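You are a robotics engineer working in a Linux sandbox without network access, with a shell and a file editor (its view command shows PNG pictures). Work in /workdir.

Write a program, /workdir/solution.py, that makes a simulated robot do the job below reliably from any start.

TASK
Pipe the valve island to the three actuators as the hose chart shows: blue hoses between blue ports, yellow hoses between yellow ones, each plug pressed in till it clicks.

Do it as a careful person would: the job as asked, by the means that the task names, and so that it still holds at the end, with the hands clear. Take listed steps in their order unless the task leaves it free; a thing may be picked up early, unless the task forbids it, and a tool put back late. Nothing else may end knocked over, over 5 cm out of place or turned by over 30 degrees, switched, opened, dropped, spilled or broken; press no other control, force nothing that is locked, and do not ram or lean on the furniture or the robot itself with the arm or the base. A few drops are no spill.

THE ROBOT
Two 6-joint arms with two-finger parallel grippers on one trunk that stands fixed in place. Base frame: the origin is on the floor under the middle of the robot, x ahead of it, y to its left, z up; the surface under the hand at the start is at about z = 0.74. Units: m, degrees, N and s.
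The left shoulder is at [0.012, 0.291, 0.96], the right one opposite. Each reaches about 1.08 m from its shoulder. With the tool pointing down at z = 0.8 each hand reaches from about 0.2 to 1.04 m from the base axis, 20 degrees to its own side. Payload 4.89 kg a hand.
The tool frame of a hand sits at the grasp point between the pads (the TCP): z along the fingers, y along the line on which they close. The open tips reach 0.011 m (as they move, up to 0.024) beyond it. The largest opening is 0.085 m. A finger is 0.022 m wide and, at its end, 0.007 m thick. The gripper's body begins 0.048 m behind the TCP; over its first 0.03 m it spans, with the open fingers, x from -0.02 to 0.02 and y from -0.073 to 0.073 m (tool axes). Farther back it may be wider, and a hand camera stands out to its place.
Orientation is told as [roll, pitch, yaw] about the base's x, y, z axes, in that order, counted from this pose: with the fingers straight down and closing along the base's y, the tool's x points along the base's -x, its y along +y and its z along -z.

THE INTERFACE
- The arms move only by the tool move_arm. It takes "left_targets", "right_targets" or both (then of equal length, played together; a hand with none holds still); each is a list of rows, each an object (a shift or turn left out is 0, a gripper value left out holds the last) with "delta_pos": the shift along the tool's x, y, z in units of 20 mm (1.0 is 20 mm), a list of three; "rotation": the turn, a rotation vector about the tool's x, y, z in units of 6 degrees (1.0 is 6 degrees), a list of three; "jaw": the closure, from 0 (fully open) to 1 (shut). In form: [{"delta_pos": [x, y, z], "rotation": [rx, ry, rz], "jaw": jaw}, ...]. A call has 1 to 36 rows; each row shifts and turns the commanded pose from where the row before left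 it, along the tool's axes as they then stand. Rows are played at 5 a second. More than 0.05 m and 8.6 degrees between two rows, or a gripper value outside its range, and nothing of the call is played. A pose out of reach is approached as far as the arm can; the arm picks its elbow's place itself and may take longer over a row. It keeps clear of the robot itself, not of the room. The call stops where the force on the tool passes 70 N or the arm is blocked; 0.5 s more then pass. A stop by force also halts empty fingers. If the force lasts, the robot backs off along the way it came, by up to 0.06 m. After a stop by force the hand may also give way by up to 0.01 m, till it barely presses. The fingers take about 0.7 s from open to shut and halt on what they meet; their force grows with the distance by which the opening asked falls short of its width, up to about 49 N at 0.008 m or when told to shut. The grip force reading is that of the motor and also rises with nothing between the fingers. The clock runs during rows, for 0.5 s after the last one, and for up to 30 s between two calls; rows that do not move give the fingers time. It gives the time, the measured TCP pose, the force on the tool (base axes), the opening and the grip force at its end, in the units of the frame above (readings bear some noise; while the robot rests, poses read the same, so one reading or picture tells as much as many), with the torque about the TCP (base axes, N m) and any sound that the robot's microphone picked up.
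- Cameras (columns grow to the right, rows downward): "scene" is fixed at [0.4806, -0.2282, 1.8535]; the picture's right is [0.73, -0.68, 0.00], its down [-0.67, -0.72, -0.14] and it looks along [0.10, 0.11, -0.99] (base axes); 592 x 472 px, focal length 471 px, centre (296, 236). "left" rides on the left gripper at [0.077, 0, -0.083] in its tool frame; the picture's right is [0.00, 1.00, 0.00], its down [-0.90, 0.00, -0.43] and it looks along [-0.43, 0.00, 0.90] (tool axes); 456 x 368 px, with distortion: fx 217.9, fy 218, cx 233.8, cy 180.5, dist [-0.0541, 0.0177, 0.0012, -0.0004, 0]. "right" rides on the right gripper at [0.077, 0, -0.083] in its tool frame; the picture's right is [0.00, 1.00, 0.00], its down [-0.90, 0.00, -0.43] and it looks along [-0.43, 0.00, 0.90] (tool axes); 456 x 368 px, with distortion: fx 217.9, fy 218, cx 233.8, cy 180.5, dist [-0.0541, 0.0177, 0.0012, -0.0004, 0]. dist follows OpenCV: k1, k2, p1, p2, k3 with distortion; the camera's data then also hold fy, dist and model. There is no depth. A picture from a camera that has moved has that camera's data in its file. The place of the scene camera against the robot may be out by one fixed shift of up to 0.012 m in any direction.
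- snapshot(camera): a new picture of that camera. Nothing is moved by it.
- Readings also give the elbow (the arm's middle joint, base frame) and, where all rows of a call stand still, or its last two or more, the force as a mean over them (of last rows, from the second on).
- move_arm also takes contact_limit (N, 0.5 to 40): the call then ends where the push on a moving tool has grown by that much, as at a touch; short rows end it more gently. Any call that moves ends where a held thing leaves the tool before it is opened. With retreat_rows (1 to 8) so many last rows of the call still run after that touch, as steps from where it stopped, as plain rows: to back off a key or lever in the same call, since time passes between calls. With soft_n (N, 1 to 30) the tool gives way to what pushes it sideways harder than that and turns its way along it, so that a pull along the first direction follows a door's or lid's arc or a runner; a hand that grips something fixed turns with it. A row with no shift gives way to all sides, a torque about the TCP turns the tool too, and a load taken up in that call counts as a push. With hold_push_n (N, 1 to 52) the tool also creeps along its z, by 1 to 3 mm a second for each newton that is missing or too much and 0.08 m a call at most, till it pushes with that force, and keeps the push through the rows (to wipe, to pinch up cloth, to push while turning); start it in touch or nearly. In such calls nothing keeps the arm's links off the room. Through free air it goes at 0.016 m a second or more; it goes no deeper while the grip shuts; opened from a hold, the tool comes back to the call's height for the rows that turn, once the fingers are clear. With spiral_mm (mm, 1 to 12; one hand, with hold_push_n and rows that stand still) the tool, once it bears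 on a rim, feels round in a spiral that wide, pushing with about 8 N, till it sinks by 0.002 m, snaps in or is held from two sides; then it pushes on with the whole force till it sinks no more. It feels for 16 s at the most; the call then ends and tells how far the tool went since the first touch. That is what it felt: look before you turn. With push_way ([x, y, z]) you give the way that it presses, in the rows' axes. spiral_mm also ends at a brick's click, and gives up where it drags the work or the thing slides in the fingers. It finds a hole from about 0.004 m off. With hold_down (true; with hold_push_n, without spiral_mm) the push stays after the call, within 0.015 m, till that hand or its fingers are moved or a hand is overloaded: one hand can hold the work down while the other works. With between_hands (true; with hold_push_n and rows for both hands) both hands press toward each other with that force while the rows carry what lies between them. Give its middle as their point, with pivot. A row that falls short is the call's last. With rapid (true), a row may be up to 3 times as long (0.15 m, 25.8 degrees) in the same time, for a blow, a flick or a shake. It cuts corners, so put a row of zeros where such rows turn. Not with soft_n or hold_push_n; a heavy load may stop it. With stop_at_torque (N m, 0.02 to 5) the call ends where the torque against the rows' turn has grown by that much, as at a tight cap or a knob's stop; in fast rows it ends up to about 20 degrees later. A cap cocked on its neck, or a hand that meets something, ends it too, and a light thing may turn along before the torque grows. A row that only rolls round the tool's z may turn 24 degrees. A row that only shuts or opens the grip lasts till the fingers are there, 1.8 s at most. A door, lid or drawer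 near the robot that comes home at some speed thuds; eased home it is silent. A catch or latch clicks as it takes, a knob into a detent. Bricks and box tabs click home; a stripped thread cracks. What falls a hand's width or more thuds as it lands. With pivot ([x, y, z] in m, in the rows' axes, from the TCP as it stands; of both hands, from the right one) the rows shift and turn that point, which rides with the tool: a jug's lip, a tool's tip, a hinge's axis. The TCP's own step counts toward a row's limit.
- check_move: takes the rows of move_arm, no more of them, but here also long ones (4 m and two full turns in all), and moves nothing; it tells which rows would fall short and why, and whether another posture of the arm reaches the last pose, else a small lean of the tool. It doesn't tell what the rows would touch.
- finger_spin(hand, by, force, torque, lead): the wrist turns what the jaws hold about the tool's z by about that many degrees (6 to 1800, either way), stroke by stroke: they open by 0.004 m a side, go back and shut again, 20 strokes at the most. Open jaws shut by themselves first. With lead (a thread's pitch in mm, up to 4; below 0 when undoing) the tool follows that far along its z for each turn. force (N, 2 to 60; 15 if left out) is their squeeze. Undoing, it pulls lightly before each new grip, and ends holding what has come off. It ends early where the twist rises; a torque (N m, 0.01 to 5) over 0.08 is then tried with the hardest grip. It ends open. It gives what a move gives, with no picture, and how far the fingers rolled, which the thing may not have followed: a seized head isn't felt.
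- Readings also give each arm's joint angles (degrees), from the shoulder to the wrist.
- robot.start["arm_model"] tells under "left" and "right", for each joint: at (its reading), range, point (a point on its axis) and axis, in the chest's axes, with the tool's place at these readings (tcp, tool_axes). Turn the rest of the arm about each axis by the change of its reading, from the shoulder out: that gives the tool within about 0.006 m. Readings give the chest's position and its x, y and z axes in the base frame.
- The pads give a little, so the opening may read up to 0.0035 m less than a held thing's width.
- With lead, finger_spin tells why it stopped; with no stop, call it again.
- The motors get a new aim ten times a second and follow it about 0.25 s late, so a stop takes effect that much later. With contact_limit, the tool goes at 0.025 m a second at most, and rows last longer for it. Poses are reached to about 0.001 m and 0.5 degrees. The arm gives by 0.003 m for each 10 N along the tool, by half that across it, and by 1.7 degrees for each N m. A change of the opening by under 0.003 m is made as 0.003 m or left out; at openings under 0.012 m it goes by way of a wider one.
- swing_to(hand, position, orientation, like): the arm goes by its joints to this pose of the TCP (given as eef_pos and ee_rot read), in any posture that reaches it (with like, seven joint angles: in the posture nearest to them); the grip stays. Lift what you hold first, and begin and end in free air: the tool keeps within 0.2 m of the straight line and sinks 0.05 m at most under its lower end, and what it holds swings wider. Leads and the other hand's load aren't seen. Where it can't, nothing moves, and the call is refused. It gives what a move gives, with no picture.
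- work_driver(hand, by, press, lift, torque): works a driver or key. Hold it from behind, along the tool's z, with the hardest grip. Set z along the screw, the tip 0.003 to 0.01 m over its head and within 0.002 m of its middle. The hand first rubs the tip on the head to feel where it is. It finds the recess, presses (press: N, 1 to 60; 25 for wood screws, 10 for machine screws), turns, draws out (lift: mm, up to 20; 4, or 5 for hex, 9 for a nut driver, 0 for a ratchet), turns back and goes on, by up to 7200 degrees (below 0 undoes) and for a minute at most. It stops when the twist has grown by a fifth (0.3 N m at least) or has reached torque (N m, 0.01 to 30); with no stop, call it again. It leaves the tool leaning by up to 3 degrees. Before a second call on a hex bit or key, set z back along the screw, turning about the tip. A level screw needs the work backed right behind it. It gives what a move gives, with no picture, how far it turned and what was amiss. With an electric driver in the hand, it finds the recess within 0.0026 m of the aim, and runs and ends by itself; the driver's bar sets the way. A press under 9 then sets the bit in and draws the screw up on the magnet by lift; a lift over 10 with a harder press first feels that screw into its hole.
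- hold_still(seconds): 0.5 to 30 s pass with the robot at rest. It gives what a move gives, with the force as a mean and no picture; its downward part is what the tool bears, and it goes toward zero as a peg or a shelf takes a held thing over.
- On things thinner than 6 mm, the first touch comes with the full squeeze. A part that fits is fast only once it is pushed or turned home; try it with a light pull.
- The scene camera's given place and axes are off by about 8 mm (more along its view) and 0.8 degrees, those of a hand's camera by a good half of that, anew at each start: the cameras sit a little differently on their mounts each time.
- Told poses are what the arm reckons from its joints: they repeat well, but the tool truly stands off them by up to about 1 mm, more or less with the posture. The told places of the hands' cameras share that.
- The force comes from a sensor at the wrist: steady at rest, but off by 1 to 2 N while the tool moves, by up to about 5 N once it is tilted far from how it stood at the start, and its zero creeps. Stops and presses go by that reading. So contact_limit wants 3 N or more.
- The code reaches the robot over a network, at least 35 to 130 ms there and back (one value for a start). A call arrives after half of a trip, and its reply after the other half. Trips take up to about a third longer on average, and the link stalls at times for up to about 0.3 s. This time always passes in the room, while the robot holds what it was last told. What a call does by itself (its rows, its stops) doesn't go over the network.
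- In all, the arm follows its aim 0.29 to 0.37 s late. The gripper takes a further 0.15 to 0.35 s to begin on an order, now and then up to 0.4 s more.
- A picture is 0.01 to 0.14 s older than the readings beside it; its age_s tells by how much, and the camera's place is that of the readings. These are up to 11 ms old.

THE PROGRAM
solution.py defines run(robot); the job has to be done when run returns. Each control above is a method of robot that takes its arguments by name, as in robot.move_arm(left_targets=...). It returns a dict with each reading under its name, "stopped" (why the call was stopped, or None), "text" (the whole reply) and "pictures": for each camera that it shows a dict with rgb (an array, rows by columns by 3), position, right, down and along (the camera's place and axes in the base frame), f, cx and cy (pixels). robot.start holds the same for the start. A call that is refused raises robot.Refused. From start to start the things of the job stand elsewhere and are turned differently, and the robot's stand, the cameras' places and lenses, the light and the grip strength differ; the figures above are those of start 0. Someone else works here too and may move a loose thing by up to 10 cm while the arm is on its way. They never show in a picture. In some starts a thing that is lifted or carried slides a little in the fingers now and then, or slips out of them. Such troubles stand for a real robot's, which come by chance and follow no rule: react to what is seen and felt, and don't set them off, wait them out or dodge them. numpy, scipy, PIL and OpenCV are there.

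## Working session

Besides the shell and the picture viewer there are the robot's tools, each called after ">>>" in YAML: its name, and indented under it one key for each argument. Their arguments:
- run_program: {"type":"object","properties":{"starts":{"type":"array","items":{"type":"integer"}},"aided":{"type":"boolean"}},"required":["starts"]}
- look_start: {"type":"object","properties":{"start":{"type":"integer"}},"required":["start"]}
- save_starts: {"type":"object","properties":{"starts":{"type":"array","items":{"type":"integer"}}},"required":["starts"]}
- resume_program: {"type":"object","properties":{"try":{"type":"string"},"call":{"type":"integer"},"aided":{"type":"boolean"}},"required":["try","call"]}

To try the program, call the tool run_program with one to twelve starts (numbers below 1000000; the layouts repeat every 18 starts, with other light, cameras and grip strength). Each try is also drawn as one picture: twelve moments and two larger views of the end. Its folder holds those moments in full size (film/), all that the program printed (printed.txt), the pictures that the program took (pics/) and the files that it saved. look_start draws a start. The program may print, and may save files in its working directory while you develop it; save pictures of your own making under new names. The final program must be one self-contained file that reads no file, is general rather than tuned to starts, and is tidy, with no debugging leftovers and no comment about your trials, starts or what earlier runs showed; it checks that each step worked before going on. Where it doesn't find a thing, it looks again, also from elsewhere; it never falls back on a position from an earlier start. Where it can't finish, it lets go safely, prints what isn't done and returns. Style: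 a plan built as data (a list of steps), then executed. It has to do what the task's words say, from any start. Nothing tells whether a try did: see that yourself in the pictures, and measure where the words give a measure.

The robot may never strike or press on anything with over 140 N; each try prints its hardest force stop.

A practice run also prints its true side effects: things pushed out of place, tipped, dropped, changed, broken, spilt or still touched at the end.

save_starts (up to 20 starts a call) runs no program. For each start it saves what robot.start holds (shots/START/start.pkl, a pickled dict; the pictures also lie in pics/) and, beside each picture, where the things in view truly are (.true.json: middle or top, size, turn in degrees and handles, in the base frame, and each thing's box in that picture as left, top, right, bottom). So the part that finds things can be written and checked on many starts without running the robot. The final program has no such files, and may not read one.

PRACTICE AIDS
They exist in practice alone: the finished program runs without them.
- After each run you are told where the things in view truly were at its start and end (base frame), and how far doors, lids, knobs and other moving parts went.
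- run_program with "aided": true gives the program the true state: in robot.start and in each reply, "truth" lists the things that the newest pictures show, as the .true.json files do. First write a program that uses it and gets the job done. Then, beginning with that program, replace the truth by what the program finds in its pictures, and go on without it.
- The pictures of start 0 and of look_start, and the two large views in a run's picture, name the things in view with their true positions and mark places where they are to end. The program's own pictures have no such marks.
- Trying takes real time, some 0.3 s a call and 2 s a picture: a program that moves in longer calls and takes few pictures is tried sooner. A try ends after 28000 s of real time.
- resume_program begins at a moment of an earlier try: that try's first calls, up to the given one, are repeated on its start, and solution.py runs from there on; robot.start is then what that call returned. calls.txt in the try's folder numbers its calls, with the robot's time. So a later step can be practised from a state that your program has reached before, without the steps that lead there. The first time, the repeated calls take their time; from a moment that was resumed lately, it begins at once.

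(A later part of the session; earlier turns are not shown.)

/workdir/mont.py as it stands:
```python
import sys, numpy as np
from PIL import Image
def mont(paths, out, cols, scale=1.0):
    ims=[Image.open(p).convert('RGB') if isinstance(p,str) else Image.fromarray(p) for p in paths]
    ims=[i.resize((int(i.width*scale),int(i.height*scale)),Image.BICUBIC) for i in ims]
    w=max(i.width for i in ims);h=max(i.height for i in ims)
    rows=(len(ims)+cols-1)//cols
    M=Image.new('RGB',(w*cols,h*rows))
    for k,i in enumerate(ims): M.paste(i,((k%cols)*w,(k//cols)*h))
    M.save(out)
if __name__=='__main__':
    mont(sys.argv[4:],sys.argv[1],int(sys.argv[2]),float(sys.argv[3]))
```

>>> run_program:
  starts: [0]
  aided: true

```text
start 0: the program ran to its end; ended at 21 s after 21 calls; force stops 0; side effects: none; picture: runs/002_start0/film.png
truly, at the start (base frame, m): blue air hose middle [0.522, 0.093, 0.744]; blue hose plug middle [0.518, -0.095, 0.747], turned -180.0 degrees; blue hose plug middle [0.517, 0.281, 0.747], turned 0.0 degrees; blue air hose middle [0.564, 0.089, 0.744]; blue hose plug middle [0.562, -0.099, 0.747], turned -179.0 degrees; blue hose plug middle [0.557, 0.277, 0.747], turned 1.0 degrees; blue air hose middle [0.657, 0.063, 0.744]; blue hose plug middle [0.639, -0.124, 0.747], turned 176.0 degrees; blue hose plug middle [0.665, 0.251, 0.747], turned -4.0 degrees; yellow air hose middle [0.511, -0.395, 0.744]; yellow hose plug middle [0.507, -0.207, 0.747], turned 0.0 degrees; yellow hose plug middle [0.505, -0.583, 0.747], turned 180.0 degrees; yellow air hose middle [0.563, -0.422, 0.744]; yellow hose plug middle [0.555, -0.235, 0.747], turned 1.0 degrees; yellow hose plug middle [0.562, -0.611, 0.747], turned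 -179.0 degrees; yellow air hose middle [0.63, -0.397, 0.744]
truly, at the end (base frame, m): blue air hose middle [0.522, 0.093, 0.744]; blue hose plug middle [0.518, -0.095, 0.747], turned -180.0 degrees; blue hose plug middle [0.517, 0.281, 0.747], turned 0.0 degrees; blue air hose middle [0.564, 0.089, 0.744]; blue hose plug middle [0.562, -0.099, 0.747], turned -179.0 degrees; blue hose plug middle [0.557, 0.277, 0.747], turned 1.0 degrees; blue air hose middle [0.657, 0.063, 0.744]; blue hose plug middle [0.639, -0.124, 0.747], turned 176.0 degrees; blue hose plug middle [0.665, 0.251, 0.747], turned -4.0 degrees; yellow air hose middle [0.511, -0.395, 0.744]; yellow hose plug middle [0.507, -0.207, 0.747], turned 0.0 degrees; yellow hose plug middle [0.505, -0.583, 0.747], turned 180.0 degrees; yellow air hose middle [0.563, -0.422, 0.744]; yellow hose plug middle [0.555, -0.235, 0.747], turned 1.0 degrees; yellow hose plug middle [0.562, -0.611, 0.747], turned -179.0 degrees; yellow air hose middle [0.63, -0.397, 0.744]
47], [0.517, 0.261, 0.747], [0.517, 0.261, 0.747]], 'top_z': 0.747}, {'name': 'blue hose plug', 'centre': [0.518, -0.095, 0.747], 'size': [0.014, 0.016, 0.044], 'yaw': -180.0, 'tilt': 90, 'foot_top_z': [0.737, 0.757]}, {'name': 'blue hose plug', 'centre': [0.517, 0.281, 0.747], 'size': [0.014, 0.016, 0.044], 'yaw': 0.0, 'tilt': 90, 'foot_top_z': [0.737, 0.757]}, {'name': 'blue air hose', 'centre': [0.564, 0.089, 0.744], 'corners': [[0.561, -0.079, 0.747], [0.561, -0.079, 0.747], [0.558, 0.257, 0.747], [0.558, 0.257, 0.747]], 'top_z': 0.747}, {'name': 'blue hose plug', 'centre': [0.562, -0.099, 0.747], 'size': [0.014, 0.016, 0.044], 'yaw': -179.0, 'tilt': 90, 'foot_top_z': [0.737, 0.757]}, {'name': 'blue hose plug', 'centre': [0.557, 0.277, 0.747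], 'size': [0.014, 0.016, 0.044], 'yaw': 1.0, 'tilt': 90, 'foot_top_z': [0.737, 0.757]}, {'name': 'blue air hose', 'centre': [0.657, 0.063, 0.744], 'corners': [[0.64, -0.104, 0.747], [0.664, 0.231, 0.747], [0.664, 0.231, 0.747], [0.64, -0.104, 0.747]], 'top_z': 0.747}, {'name': 'blue hose plug', 'centre': [0.639, -0.124, 0.747], 'size': [0.014, 0.016, 0.044], 'yaw': 176.0, 'tilt': 90, 'foot_top_z': [0.737, 0.757]}, {'name': 'blue hose plug', 'centre': [0.665, 0.251, 0.747], 'size': [0.014, 0.016, 0.044], 'yaw': -4.0, 'tilt': 90, 'foot_top_z': [0.737, 0.757]}, {'name': 'yellow air hose', 'centre': [0.511, -0.395, 0.744], 'corners': [[0.505, -0.563, 0.747], [0.505, -0.563, 0.747], [0.507, -0.227, 0.747], [0.507, -0.227, 0.747]], 'top_z': 0.747}, {'name': 'yellow hose plug', 'centre': [0.507, -0.207, 0.747], 'size': [0.014, 0.016, 0.044], 'yaw': 0.0, 'tilt': 90, 'foot_top_z': [0.737, 0.757]}, {'name': 'yellow hose plug', 'centre': [0.505, -0.583, 0.747], 'size': [0.014, 0.016, 0.044], 'yaw': 180.0, 'tilt': 90, 'foot_top_z': [0.737, 0.757]}, {'name': 'yellow air hose', 'centre': [0.563, -0.422, 0.744], 'corners': [[0.562, -0.591, 0.747], [0.562, -0.591, 0.747], [0.555, -0.255, 0.747], [0.555, -0.255, 0.747]], 'top_z': 0.747}, {'name': 'yellow hose plug', 'centre': [0.555, -0.235, 0.747], 'size': [0.014, 0.016, 0.044], 'yaw': 1.0, 'tilt': 90, 'foot_top_z': [0.737, 0.757]}, {'name': 'yellow hose plug', 'centre': [0.562, -0.611, 0.747], 'size': [0.014, 0.016, 0.044], 'yaw': -179.0, 'tilt': 90, 'foot_top_z': [0.737, 0.757]}, {'name': 'yellow air hose', 'centre': [0.63, -0.397, 0.744], 'corners': [[0.611, -0.565, 0.747], [0.639, -0.23, 0.747], [0.639, -0.23, 0.747], [0.611, -0.565, 0.747]], 'top_z': 0.747}], 'pictures': {}}
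```

```bash
cd /workdir; ls runs/002_start0 runs/002_start0/pics; cut -c1-400 runs/002_start0/printed.txt; cat runs/002_start0/calls.txt | cut -c1-200 | head -8; python3 - <<'E'
import pickle
from mont import mont
sh=pickle.load(open('runs/002_start0/shots.pkl','rb'))
mont([s[1]['rgb'] for s in sh[:9]],'v/a.png',3,1.4)
E
```

```text
runs/002_start0:
calls.txt
film
film.png
pics
printed.txt
shots.pkl
solution.py

runs/002_start0/pics:
000_left.json
000_left.png
000_right.json
000_right.png
000_scene.json
000_scene.png
004_right.json
004_right.png
006_right.json
006_right.png
008_right.json
008_right.png
011_right.json
011_right.png
013_right.json
013_right.png
015_right.json
015_right.png
017_right.json
017_right.png
020_right.json
020_right.png
022_right.json
022_right.png
023_scene.json
023_scene.png
[{'name': 'blue air hose', 'centre': [0.522, 0.093, 0.744], 'corners': [[0.518, -0.075, 0.747], [0.518, -0.075, 0.747], [0.517, 0.261, 0.747], [0.517, 0.261, 0.747]], 'top_z': 0.747}, {'name': 'blue hose plug', 'centre': [0.518, -0.095, 0.747], 'size': [0.014, 0.016, 0.044], 'yaw': -180.0, 'tilt': 90, 'foot_top_z': [0.737, 0.757]}, {'name': 'blue hose plug', 'centre': [0.517, 0.281, 0.747], 'size'
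move 11 1.84108567237854 [] None [0.5006, 0.3999, 1.0503] [-0.2, 0.0, 0.0]
move 9 1.6994397640228271 [] None [0.5495, -0.0798, 0.9496] [0.0, 0.0, 0.0]
t: 5.5
left_eef_pos: [0.5009, 0.3998, 1.0502]
left_ee_rot: [0.0, 0.1, 0.0]
left_wrist_force: [0.1, 0.2, 0.4]
left_ft_torque: [-0.03, 0.0, 0.0]
left_opening: 0.0851
left_grip_force: 0.1
left_joint angles: [-15.0, -8.3, 0.0, 111.3, 103.0, 90.0, -15.1]
left_elbow: [0.003, 0.3971, 1.381]
right_eef_pos: [0.5495, -0.0798, 0.9496]
right_ee_rot: [0.0, 0.0, 0.0]
right_wrist_force: [-0.3, 0.2, 0.0]
right_ft_torque: [-0.05, -0.03, -0.01]
right_opening: 0.0851
right_grip_force: 0.0
right_joint angles: [21.8, 17.7, 0.0, 98.5, 116.1, 90.0, 21.8]
right_elbow: [0.178, -0.3649, 1.3651]
right joints allow a turn about the tool's z of: [150.0, -190.0]
chest position: [0.0001, -0.0001, 0.9599]
chest axes: [[1.0, 0.0001, -0.0001], [-0.0001, 1.0, 0.0], [0.0001, 0.0, 1.0]]
snap 0.706470251083374 ['stopped', 'text', 'taken', 'truth', 'pictures']
move 7 1.4890985488891602 [] None [0.7205, 0.0, 0.8996] [-0.1, 0.2, 0.0]
snap 0.4912538528442383 ['stopped', 'text', 'taken', 'truth', 'pictures']
move 5 1.193223476409912 [] None [0.7197, -0.1206, 0.9] [0.1, 0.0, 0.0]
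snap 0.4783637523651123 ['stopped', 'text', 'taken', 'truth', 'pictures']
move 4 1.205307960510254 [] None [0.72, -0.2396, 0.9002] [0.1, 0.0, 0.0]
snap 0.6665925979614258 ['stopped', 'text', 'taken', 'truth', 'pictures']
move 5 1.3386938571929932 [] None [0.7597, -0.2397, 0.901] [0.1, 24.8, 0.1]
snap 0.5382175445556641 ['stopped', 'text', 'taken', 'truth', 'pictures']
move 4 1.1518466472625732 [] None [0.7605, -0.1198, 0.8983] [-0.1, 24.8, 0.0]
snap 0.4894747734069824 ['stopped', 'text', 'taken', 'truth', 'pictures']
move 4 1.094123125076294 [] None [0.7587, -0.0214, 0.8995] [0.2, 24.9, 0.2]
snap 0.5342340469360352 ['stopped', 'text', 'taken', 'truth', 'pictures']
move 9 2.0178420543670654 [] None [0.6792, -0.1199, 0.8806] [0.0, -25.0, -0.2]
snap 0.5309996604919434 ['stopped', 'text', 'taken', 'truth', 'pictures']
move 6 1.4409215450286865 [] None [0.5498, -0.1996, 0.8003] [0.0, -0.1, -0.1]
snap 0.5251870155334473 ['stopped', 'text', 'taken', 'truth', 'pictures']
snap 0.5801324844360352 ['stopped', 'text', 'taken', 'truth', 'pictures']
{'stopped': None, 'text': 'right hand would fall short: row 2 (row 2: joint 3 at its end (1 is at the shoulder); short by 0.396 m and 0.0 degrees; no clear posture reaches the last pose from here)', 'right hand would fall short': 'row 2 (row 2: joint 3 at its end (1 is at the shoulder); short by 0.396 m and 0.0 degrees; no clear posture reaches the last pose from here)', 'truth': [{'name': 'blue a
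1 2.9 s move_arm
2 5.5 s move_arm
3 5.6 s snapshot
4 7.8 s move_arm
5 7.8 s snapshot
6 9.5 s move_arm
7 9.6 s snapshot
8 11.1 s move_arm
```

View /workdir/v/a.png

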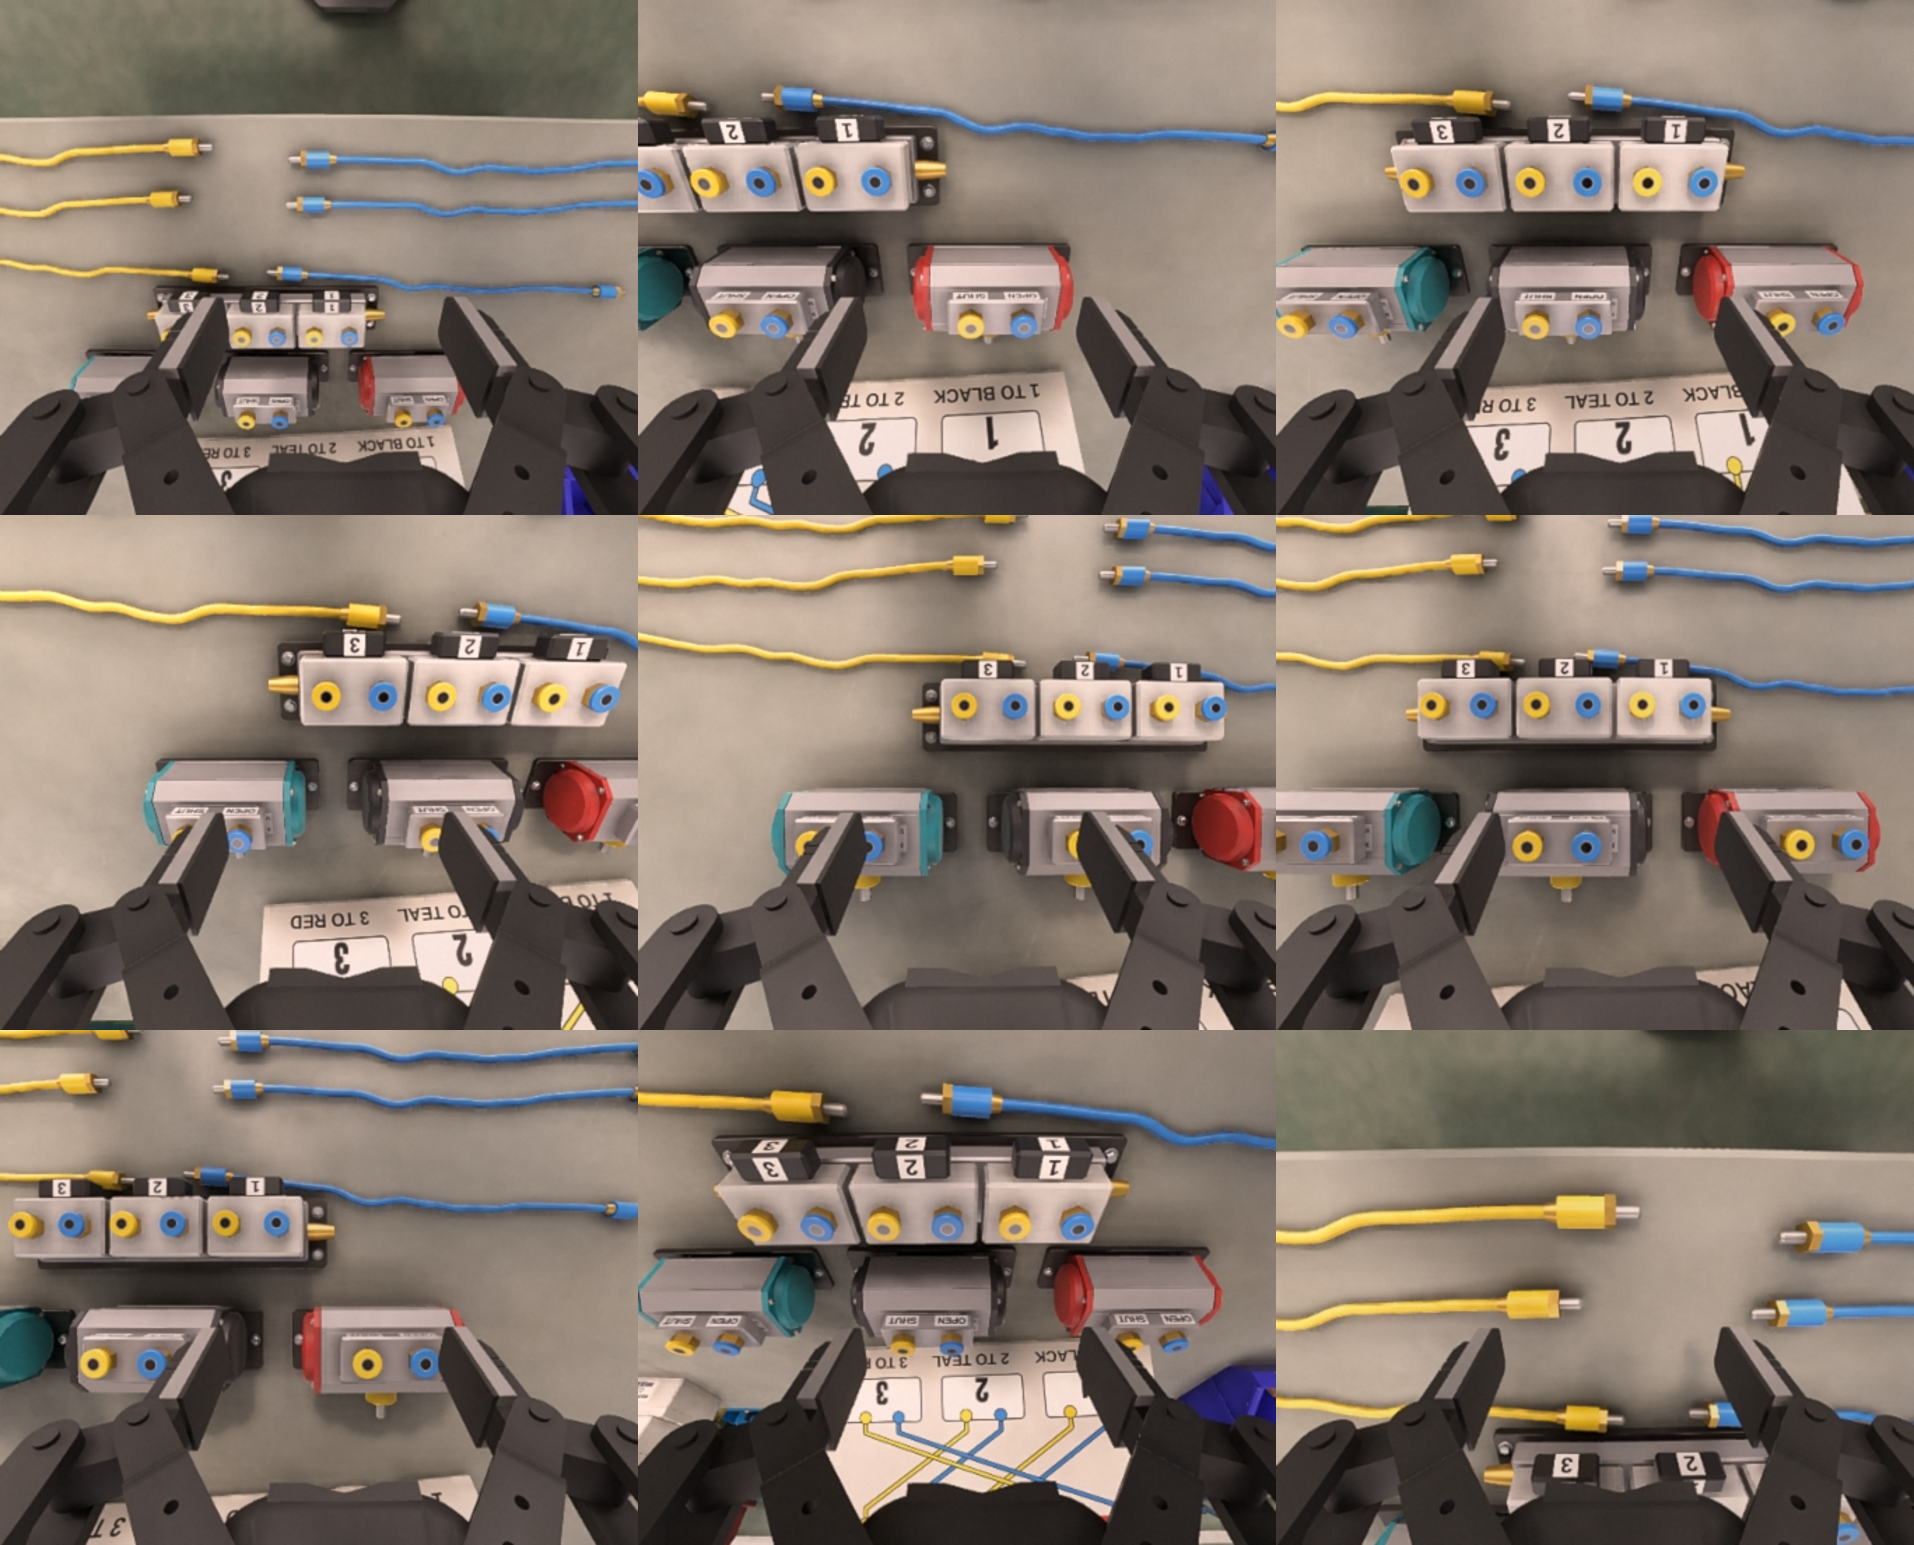

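```bash
cd /workdir
cat > g.py <<'E'
import numpy as np, cv2
np.set_printoptions(precision=4,suppress=True,linewidth=200)
def Rc(p): return np.array([p['right'],p['down'],p['along']])
def K(p): return np.array([[p['f'],0,p['cx']],[0,p.get('fy',p['f']),p['cy']],[0,0,1.]])
def D(p): return np.array(p.get('dist',np.zeros(5)),float)
def proj(p,X):
    X=np.asarray(X,float); c=(X-p['position'])@Rc(p).T
    x=c[...,0]/c[...,2];y=c[...,1]/c[...,2];k1,k2,p1,p2,k3=D(p);r2=x*x+y*y
    s=1+k1*r2+k2*r2*r2+k3*r2**3
    return np.stack([p['f']*(x*s+2*p1*x*y+p2*(r2+2*x*x))+p['cx'],p.get('fy',p['f'])*(y*s+p1*(r2+2*y*y)+2*p2*x*y)+p['cy']],-1)
def ray(p,uv):
    u=cv2.undistortPoints(np.asarray(uv,float).reshape(-1,1,2),K(p),D(p)).reshape(-1,2)
    d=np.c_[u,np.ones(len(u))]@Rc(p); return d/np.linalg.norm(d,axis=1)[:,None]
def onz(p,uv,z):
    d=ray(p,uv); return p['position']+d*((z-p['position'][2])/d[:,2])[:,None]
def tri(obs):
    A=np.zeros((3,3));b=np.zeros(3)
    for p,uv in obs:
        d=ray(p,uv)[0];M=np.eye(3)-np.outer(d,d);A+=M;b+=M@p['position']
    X=np.linalg.solve(A,b); return X,[np.round(proj(p,X)-uv,1) for p,uv in obs]
def ortho(p,x0,x1,y0,y1,z,res):
    xs=np.arange(x1,x0,-res);ys=np.arange(y1,y0,-res)
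    X=np.stack([*np.meshgrid(xs,ys,indexing='ij'),np.full((len(xs),len(ys)),z)],-1)
    uv=proj(p,X).astype(np.float32)
    return cv2.remap(p['rgb'],uv[...,0],uv[...,1],cv2.INTER_CUBIC)
E
python3 - <<'E'
import pickle
from g import *
from mont import mont
sh=[s[1] for s in pickle.load(open('runs/002_start0/shots.pkl','rb'))]
W,H=638,515
def o(x,y):
    k=int(x//W)+3*int(y//H); return sh[k],np.array([(x%W+.5)/1.4-.5,(y%H+.5)/1.4-.5])
P={'v1b':[(875,181),(1704,183),(1213,708),(1693,705),(276,1222),(1079,1229)],
'v1y':[(818,182),(1647,183),(550,698),(1168,707),(1642,705),(225,1222),(1015,1229)],
'v2b':[(759,183),(1587,183),(497,698),(1118,707),(1588,705),(171,1223),(948,1229)],
'v2y':[(704,183),(1529,183),(442,697),(1068,706),(1536,705),(121,1223),(882,1229)],
'v3b':[(1469,183),(383,697),(1015,705),(1482,705),(69,1224),(816,1229)],
'v3y':[(1412,184),(326,696),(964,705),(1432,705),(20,1224),(753,1229)],
'rb':[(1024,326),(1833,326),(1856,844),(425,1364)],
'ry':[(970,327),(1783,327),(1801,845),(367,1364)],
'kb':[(773,326),(1589,328),(1586,847),(150,1364)],
'ky':[(722,327),(1535,329),(1527,847),(93,1364)],
'tb':[(1341,328),(237,842),(1313,846),(725,1349)],
'ty':[(1291,328),(806,845),(680,1349)]}
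for k,v in P.items(): print(k,*tri([o(*q) for q in v]))
a=ortho(sh[8],0.49,0.58,-0.26,-0.06,0.747,0.0002)
b=ortho(sh[5],0.66,0.75,-0.26,-0.06,0.81,0.0002)
for im in (a,b):
    im[::50,::2]=255; im[::2,::50]=255
mont([a,b],'v/a.png',1)
E
```

```text
v1b [ 0.6845 -0.058   0.793 ] [array([-1.1, -0.3]), array([-0. , -0.7]), array([2.4, 0.3]), array([-0.3,  0.5]), array([-0.2,  1. ]), array([-0.1, -1.8])]
v1y [ 0.6847 -0.0942  0.7927] [array([-0.8, -0.5]), array([-0.3, -0.7]), array([ 3.6, -0.3]), array([0. , 0.8]), array([-0.6,  0.6]), array([-0.1,  1.4]), array([-0.9, -1.9])]
v2b [ 0.6848 -0.1317  0.794 ] [array([-0.6, -0.2]), array([-0.2, -0.3]), array([ 1.7, -0.4]), array([0.2, 0.3]), array([-0.3,  0.4]), array([0.7, 0.8]), array([-1.4, -0.7])]
v2y [ 0.6845 -0.1679  0.7942] [array([-0.8,  0.1]), array([-0.2, -0.4]), array([ 1. , -0.4]), array([0.2, 0.3]), array([-0.2,  0.1]), array([0.9, 0.8]), array([-1. , -0.5])]
v3b [ 0.6843 -0.2056  0.7948] [array([-0.1,  0. ]), array([ 0.6, -0.6]), array([0.2, 0.5]), array([-0. ,  0.1]), array([1.2, 0.2]), array([-1.9,  0.4])]
v3y [ 0.6841 -0.2415  0.7951] [array([ 0.5, -0.4]), array([ 0. , -0.2]), array([0.1, 0.1]), array([-0.2,  0.1]), array([1.4, 0.2]), array([-1.6,  1. ])]
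rb [0.7763 0.0387 0.8202] [array([0. , 0.4]), array([ 1. , -0.6]), array([-0.4,  0.9]), array([-0.6, -0.3])]
ry [0.7762 0.0024 0.821 ] [array([-0. ,  0.1]), array([ 0.9, -0.5]), array([-0.3,  0.6]), array([-0.5,  0. ])]
kb [ 0.776  -0.1313  0.8217] [array([-0.2,  0.4]), array([-0.2,  0.2]), array([-0.2,  0.1]), array([ 0.8, -0.6])]
ky [ 0.7762 -0.1672  0.8226] [array([-0.7,  0. ]), array([0. , 0.2]), array([-0.2,  0.4]), array([ 1. , -0.5])]
tb [ 0.7766 -0.3022  0.8217] [array([ 0.5, -0.5]), array([-0.6,  0.7]), array([ 1.6, -0.4]), array([-0.7,  0.6])]
ty [ 0.7768 -0.3389  0.8214] [array([ 0.1, -0.7]), array([1.2, 1.4]), array([-1.7,  0.2])]
```

View /workdir/v/a.png

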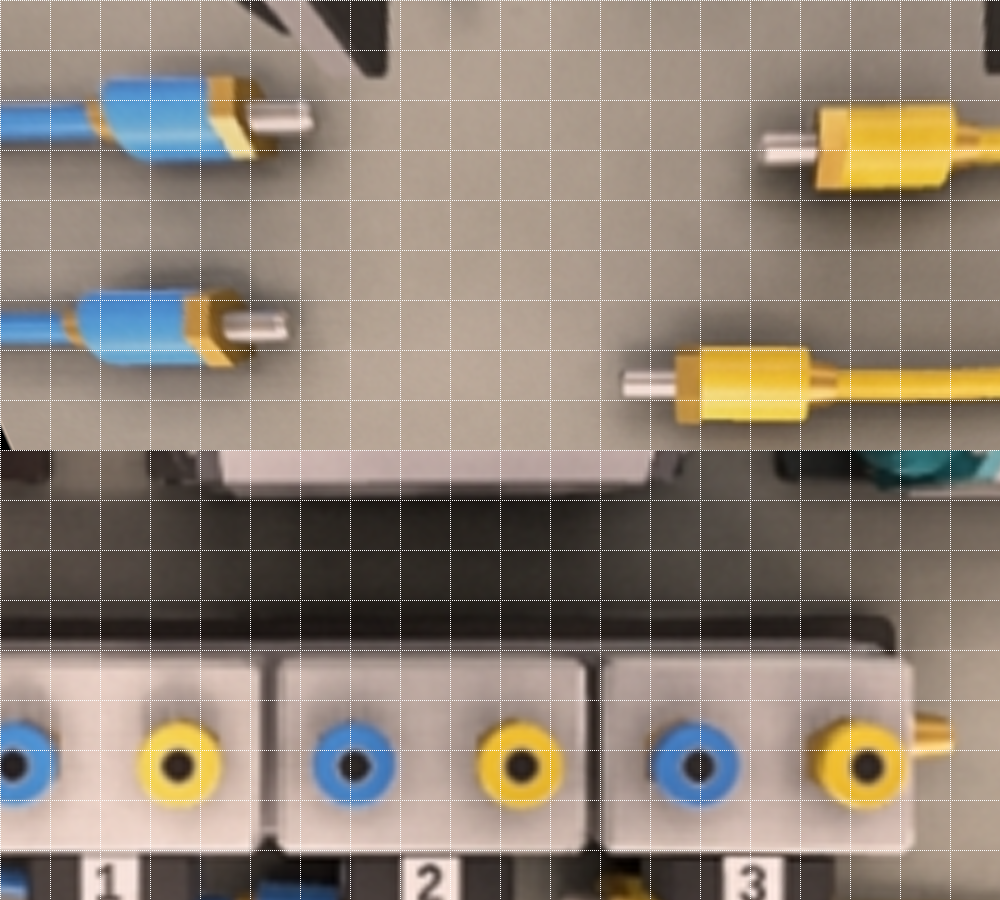

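```bash
cd /workdir
cat > explib.py <<'E'
import numpy as np, pickle, time
from scipy.spatial.transform import Rotation as Rot
np.set_printoptions(precision=4,suppress=True,linewidth=200)
R0=np.diag([-1.,1,-1])
def tool(psi,lean):
    """camera side toward psi; lean>0: fingers point toward psi"""
    a=np.array([np.cos(np.radians(psi)),np.sin(np.radians(psi)),0]);u=np.array([0,0,1.]);t=np.radians(lean)
    z=np.sin(t)*a-np.cos(t)*u;x=np.cos(t)*a+np.sin(t)*u
    return np.stack([x,np.cross(z,x),z],1)
class X:
    def __init__(s,robot): s.robot=robot; s.r=robot.start; s.shots=[]
    def pose(s,h):
        r=s.r
        return np.array(r[h+'_eef_pos']), Rot.from_euler('xyz',r[h+'_ee_rot'],degrees=True).as_matrix()@R0
    def show(s,h,tag=''):
        r=s.r; print(tag,'t',r['t'],r['stopped'],r[h+'_eef_pos'],r[h+'_ee_rot'],'F',r[h+'_wrist_force'],r[h+'_ft_torque'],'o',r[h+'_opening'],r[h+'_grip_force'],{k:v for k,v in r.items() if not k.startswith(('left','right','chest')) and k not in('t','stopped','text','truth','pictures')})
    def go(s,h,p,R=None,jaw=None,step=0.03,tag='',**kw):
        p0,Ra=s.pose(h); p=np.array(p,float)
        if R is None: R=Ra
        rv=Rot.from_matrix(Ra.T@R).as_rotvec()
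        n=int(max(1,np.ceil(np.linalg.norm(p-p0)/step),np.ceil(np.degrees(np.linalg.norm(rv))/7)))
        rows=[]
        for i in range(n):
            Ri=Ra@Rot.from_rotvec(rv*i/n).as_matrix()
            row={'delta_pos':list(Ri.T@(p-p0)/n/0.02),'rotation':list(np.degrees(rv)/n/6)}
            if jaw is not None: row['jaw']=jaw
            rows.append(row)
        s.r=s.robot.move_arm(**{h+'_targets':rows},**kw); s.show(h,tag)
        return s.r
    def call(s,h,rows,tag='',**kw):
        s.r=s.robot.move_arm(**{h+'_targets':rows},**kw); s.show(h,tag); return s.r
    def snap(s,c):
        r=s.robot.snapshot(camera=c)
        s.shots.append((c,r['pictures'][c],s.pose('left'),s.pose('right')))
        pickle.dump(s.shots,open('shots.pkl','wb'))
        return r
    def near(s,r,p):
        t=[t for t in r.get('truth',[]) if 'plug' in t['name']]
        if t: print('   truth',min(t,key=lambda t:np.linalg.norm(np.array(t['centre'])-p)))
E
cat > e1.py <<'E'
def run(robot):
    x=X(robot); h='right'
    th=50
    R=tool(-90,th); c=np.array([0.505,-0.583,0.747]); a=np.array([0,-1,0.])
    corner=np.array([-0.011,0,0.024])
    g=c-a*0.007; g[2]=0.741
    p=g-R@corner
    x.go('left',[0.5,0.35,1.05],R0)
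    x.go(h,p+[0,0,0.08],R,jaw=0.62)
    x.snap(h)
    x.go(h,p+[0,0,0.012],R)
    x.go(h,p+[0,0,-0.01],R,step=0.002,contact_limit=4,tag='touch')
    x.snap(h)
    x.go(h,x.pose(h)[0]+[0,0,0.002],R)
    x.call(h,[{'jaw':1.0}],tag='grip')
    x.snap(h)
    x.go(h,p+[0,0,0.12],R,tag='lift')
    x.snap('scene')
    R2=tool(-90,th-90)
    x.go(h,[0.55,-0.45,0.88],R2)
    x.near(x.snap(h),x.pose(h)[0]); x.snap('scene')
    R3=tool(-135,th-90)
    x.go(h,[0.66,-0.26,0.87],R3)
    x.go('left',[0.52,-0.02,0.92],tool(135,-45))
    x.near(x.snap(h),x.pose(h)[0]); x.snap('scene'); x.snap('left')
E
cat explib.py e1.py > solution.py
```

```text
(no output)
```

>>> run_program:
  starts: [0]
  aided: true

```text
start 0: the program ran to its end; ended at 24 s after 19 calls; force stops 0; side effects: ai hose yellow0 b is still touched; picture: runs/003_start0/film.png
truly, at the start (base frame, m): blue air hose middle [0.522, 0.093, 0.744]; blue hose plug middle [0.518, -0.095, 0.747], turned -180.0 degrees; blue hose plug middle [0.517, 0.281, 0.747], turned 0.0 degrees; blue air hose middle [0.564, 0.089, 0.744]; blue hose plug middle [0.562, -0.099, 0.747], turned -179.0 degrees; blue hose plug middle [0.557, 0.277, 0.747], turned 1.0 degrees; blue air hose middle [0.657, 0.063, 0.744]; blue hose plug middle [0.639, -0.124, 0.747], turned 176.0 degrees; blue hose plug middle [0.665, 0.251, 0.747], turned -4.0 degrees; yellow air hose middle [0.511, -0.395, 0.744]; yellow hose plug middle [0.507, -0.207, 0.747], turned 0.0 degrees; yellow hose plug middle [0.505, -0.583, 0.747], turned 180.0 degrees; yellow air hose middle [0.563, -0.422, 0.744]; yellow hose plug middle [0.555, -0.235, 0.747], turned 1.0 degrees; yellow hose plug middle [0.562, -0.611, 0.747], turned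 -179.0 degrees; yellow air hose middle [0.63, -0.397, 0.744]
truly, at the end (base frame, m): blue air hose middle [0.522, 0.093, 0.744]; blue hose plug middle [0.518, -0.095, 0.747], turned -180.0 degrees; blue hose plug middle [0.517, 0.281, 0.747], turned 0.0 degrees; blue air hose middle [0.564, 0.089, 0.744]; blue hose plug middle [0.562, -0.099, 0.747], turned -179.0 degrees; blue hose plug middle [0.557, 0.277, 0.747], turned 1.0 degrees; blue air hose middle [0.657, 0.063, 0.744]; blue hose plug middle [0.639, -0.124, 0.747], turned 176.0 degrees; blue hose plug middle [0.665, 0.251, 0.747], turned -4.0 degrees; yellow air hose middle [0.582, -0.187, 0.879]; yellow hose plug middle [0.482, -0.131, 0.753], turned -169.0 degrees; yellow hose plug middle [0.674, -0.247, 0.852], turned 165.0 degrees; yellow air hose middle [0.563, -0.422, 0.744]; yellow hose plug middle [0.555, -0.235, 0.747], turned 1.0 degrees; yellow hose plug middle [0.562, -0.611, 0.747], turned -179.0 degrees; yellow air hose middle [0.63, -0.397, 0.744]
 t 2.5 None [0.5003, 0.3495, 1.0501] [-0.1, 0.0, 0.0] F [0.0, -0.4, 0.3] [0.06, 0.0, 0.01] o 0.0851 0.0 {}
 t 6.2 None [0.5048, -0.5645, 0.8446] [0.3, 50.0, 90.2] F [-0.8, 0.0, -0.2] [0.06, 0.0, 0.05] o 0.032 0.0 {}
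 t 7.8 None [0.5052, -0.5646, 0.7767] [-0.3, 49.9, 89.7] F [-0.4, 0.2, -0.3] [0.04, 0.03, 0.03] o 0.032 0.1 {}
touch t 10.2 stopped in row 9 (right hand): the force on the tool changed by as much as was asked; the commanded pose now lies on the row's line, as far along as the tool got [0.5055, -0.5645, 0.7635] [-0.3, 49.9, 89.6] F [-0.7, 0.2, -0.5] [0.01, 0.01, 0.06] o 0.032 0.0 {'stopped in row 9 (right hand)': "the force on the tool changed by as much as was asked; the commanded pose now lies on the row's line, as far along as the tool got"}
 t 11.2 None [0.5052, -0.5643, 0.7654] [0.2, 50.3, 90.5] F [-0.5, 0.0, -0.6] [0.01, 0.03, 0.01] o 0.032 0.1 {}
grip t 12.7 None [0.5052, -0.5642, 0.7654] [0.2, 50.3, 90.5] F [-0.3, 0.1, -0.7] [-0.01, 0.06, -0.01] o 0.0158 48.8 {}
lift t 14.2 None [0.5055, -0.5662, 0.8852] [0.1, 49.7, 90.1] F [-0.4, 0.4, -1.5] [-0.09, 0.06, 0.0] o 0.0158 49.1 {}
 t 17.6 None [0.5496, -0.4497, 0.8793] [0.0, -40.1, 89.9] F [-0.9, 0.2, -0.2] [-0.08, -0.16, -0.04] o 0.0158 49.2 {}
   truth {'name': 'yellow hose plug', 'centre': [0.55, -0.431, 0.861], 'size': [0.014, 0.016, 0.044], 'yaw': -150.0, 'tilt': 1, 'foot_top_z': [0.839, 0.883]}
 t 20.1 None [0.6603, -0.2603, 0.8696] [-0.1, -40.1, 45.0] F [-0.7, 0.3, 0.1] [-0.06, -0.11, -0.02] o 0.0158 48.3 {}
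 t 23.6 None [0.5194, -0.0208, 0.9203] [0.3, -44.7, -45.5] F [0.1, 0.1, 0.3] [-0.09, 0.06, 0.04] o 0.0851 0.1 {}
   truth {'name': 'yellow hose plug', 'centre': [0.674, -0.247, 0.852], 'size': [0.014, 0.016, 0.044], 'yaw': 165.0, 'tilt': 0, 'foot_top_z': [0.829, 0.874]}
```

```bash
cd /workdir; python3 - <<'E'
import pickle
from mont import mont
sh=pickle.load(open('runs/003_start0/shots.pkl','rb'))
mont([s[1]['rgb'] for s in sh[:9]],'v/a.png',3,1.0)
E
```

```text
(no output)
```

View /workdir/v/a.png

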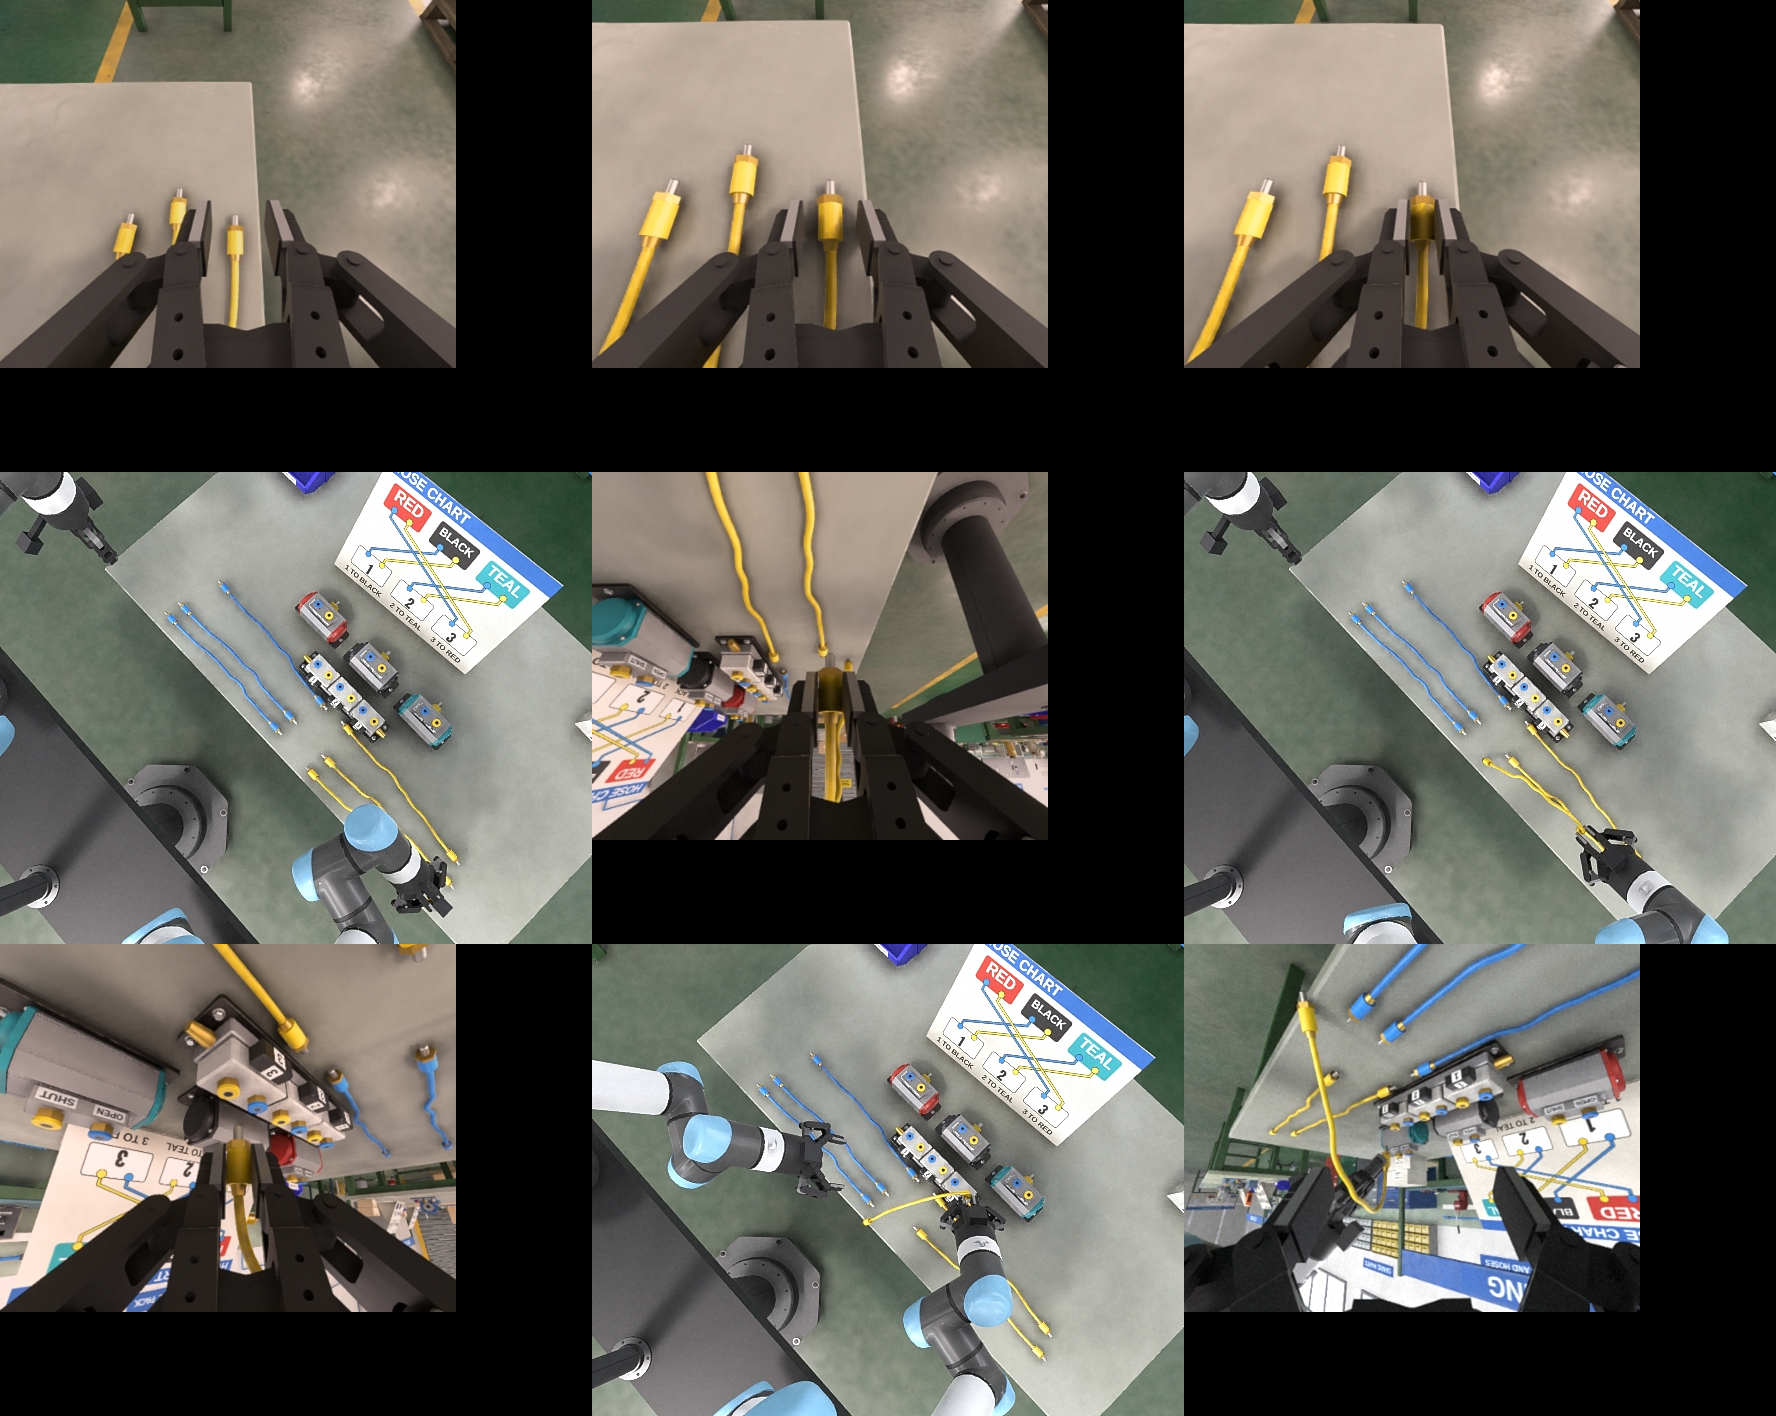

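View /workdir/runs/003_start0/film.png

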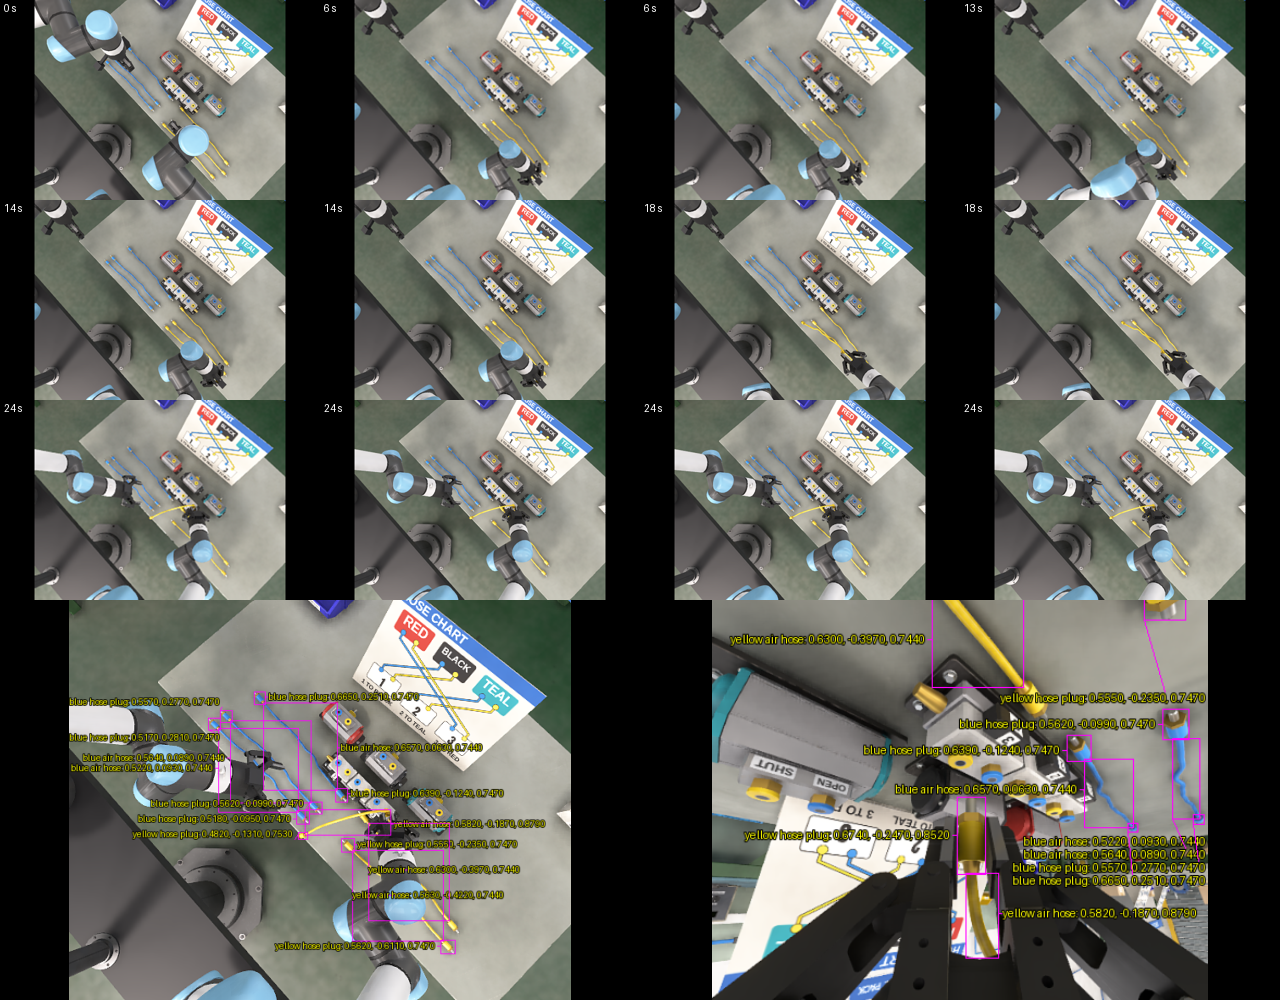

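```bash
cd /workdir
cat > e2.py <<'E'
def run(robot):
    x=X(robot); h='right'
    R=tool(-135,-40)
    off=np.array([0.0185*0.7071,0.0185*0.7071,-0.0405])
    port=np.array([0.6841,-0.2415,0.796])
    dn=R.T@np.array([0,0,-1.])
    for d in ([0.006,0],[0.003,0],[0,0.002],[0.001,0]):
        print('OFFSET',d)
        p=port-off+[d[0],d[1],0.004]
        x.go(h,p+[0,0,0.004],R); x.go(h,p,R)
        for i in range(9):
            r=x.call(h,[{'delta_pos':list(dn*0.0015/0.02)},{},{},{}])
            if r[h+'_wrist_force'][2]>9: break
        x.near(x.snap(h),x.pose(h)[0])
        if i==8 : break
        x.go(h,x.pose(h)[0]+[0,0,0.012],R)
    for i in range(16):
        r=x.call(h,[{'delta_pos':list(dn*0.0015/0.02)},{},{},{}])
        if r[h+'_wrist_force'][2]>45: break
    x.near(x.snap(h),x.pose(h)[0]); x.snap('left')
E
cat explib.py e2.py > solution.py
```

```text
(no output)
```

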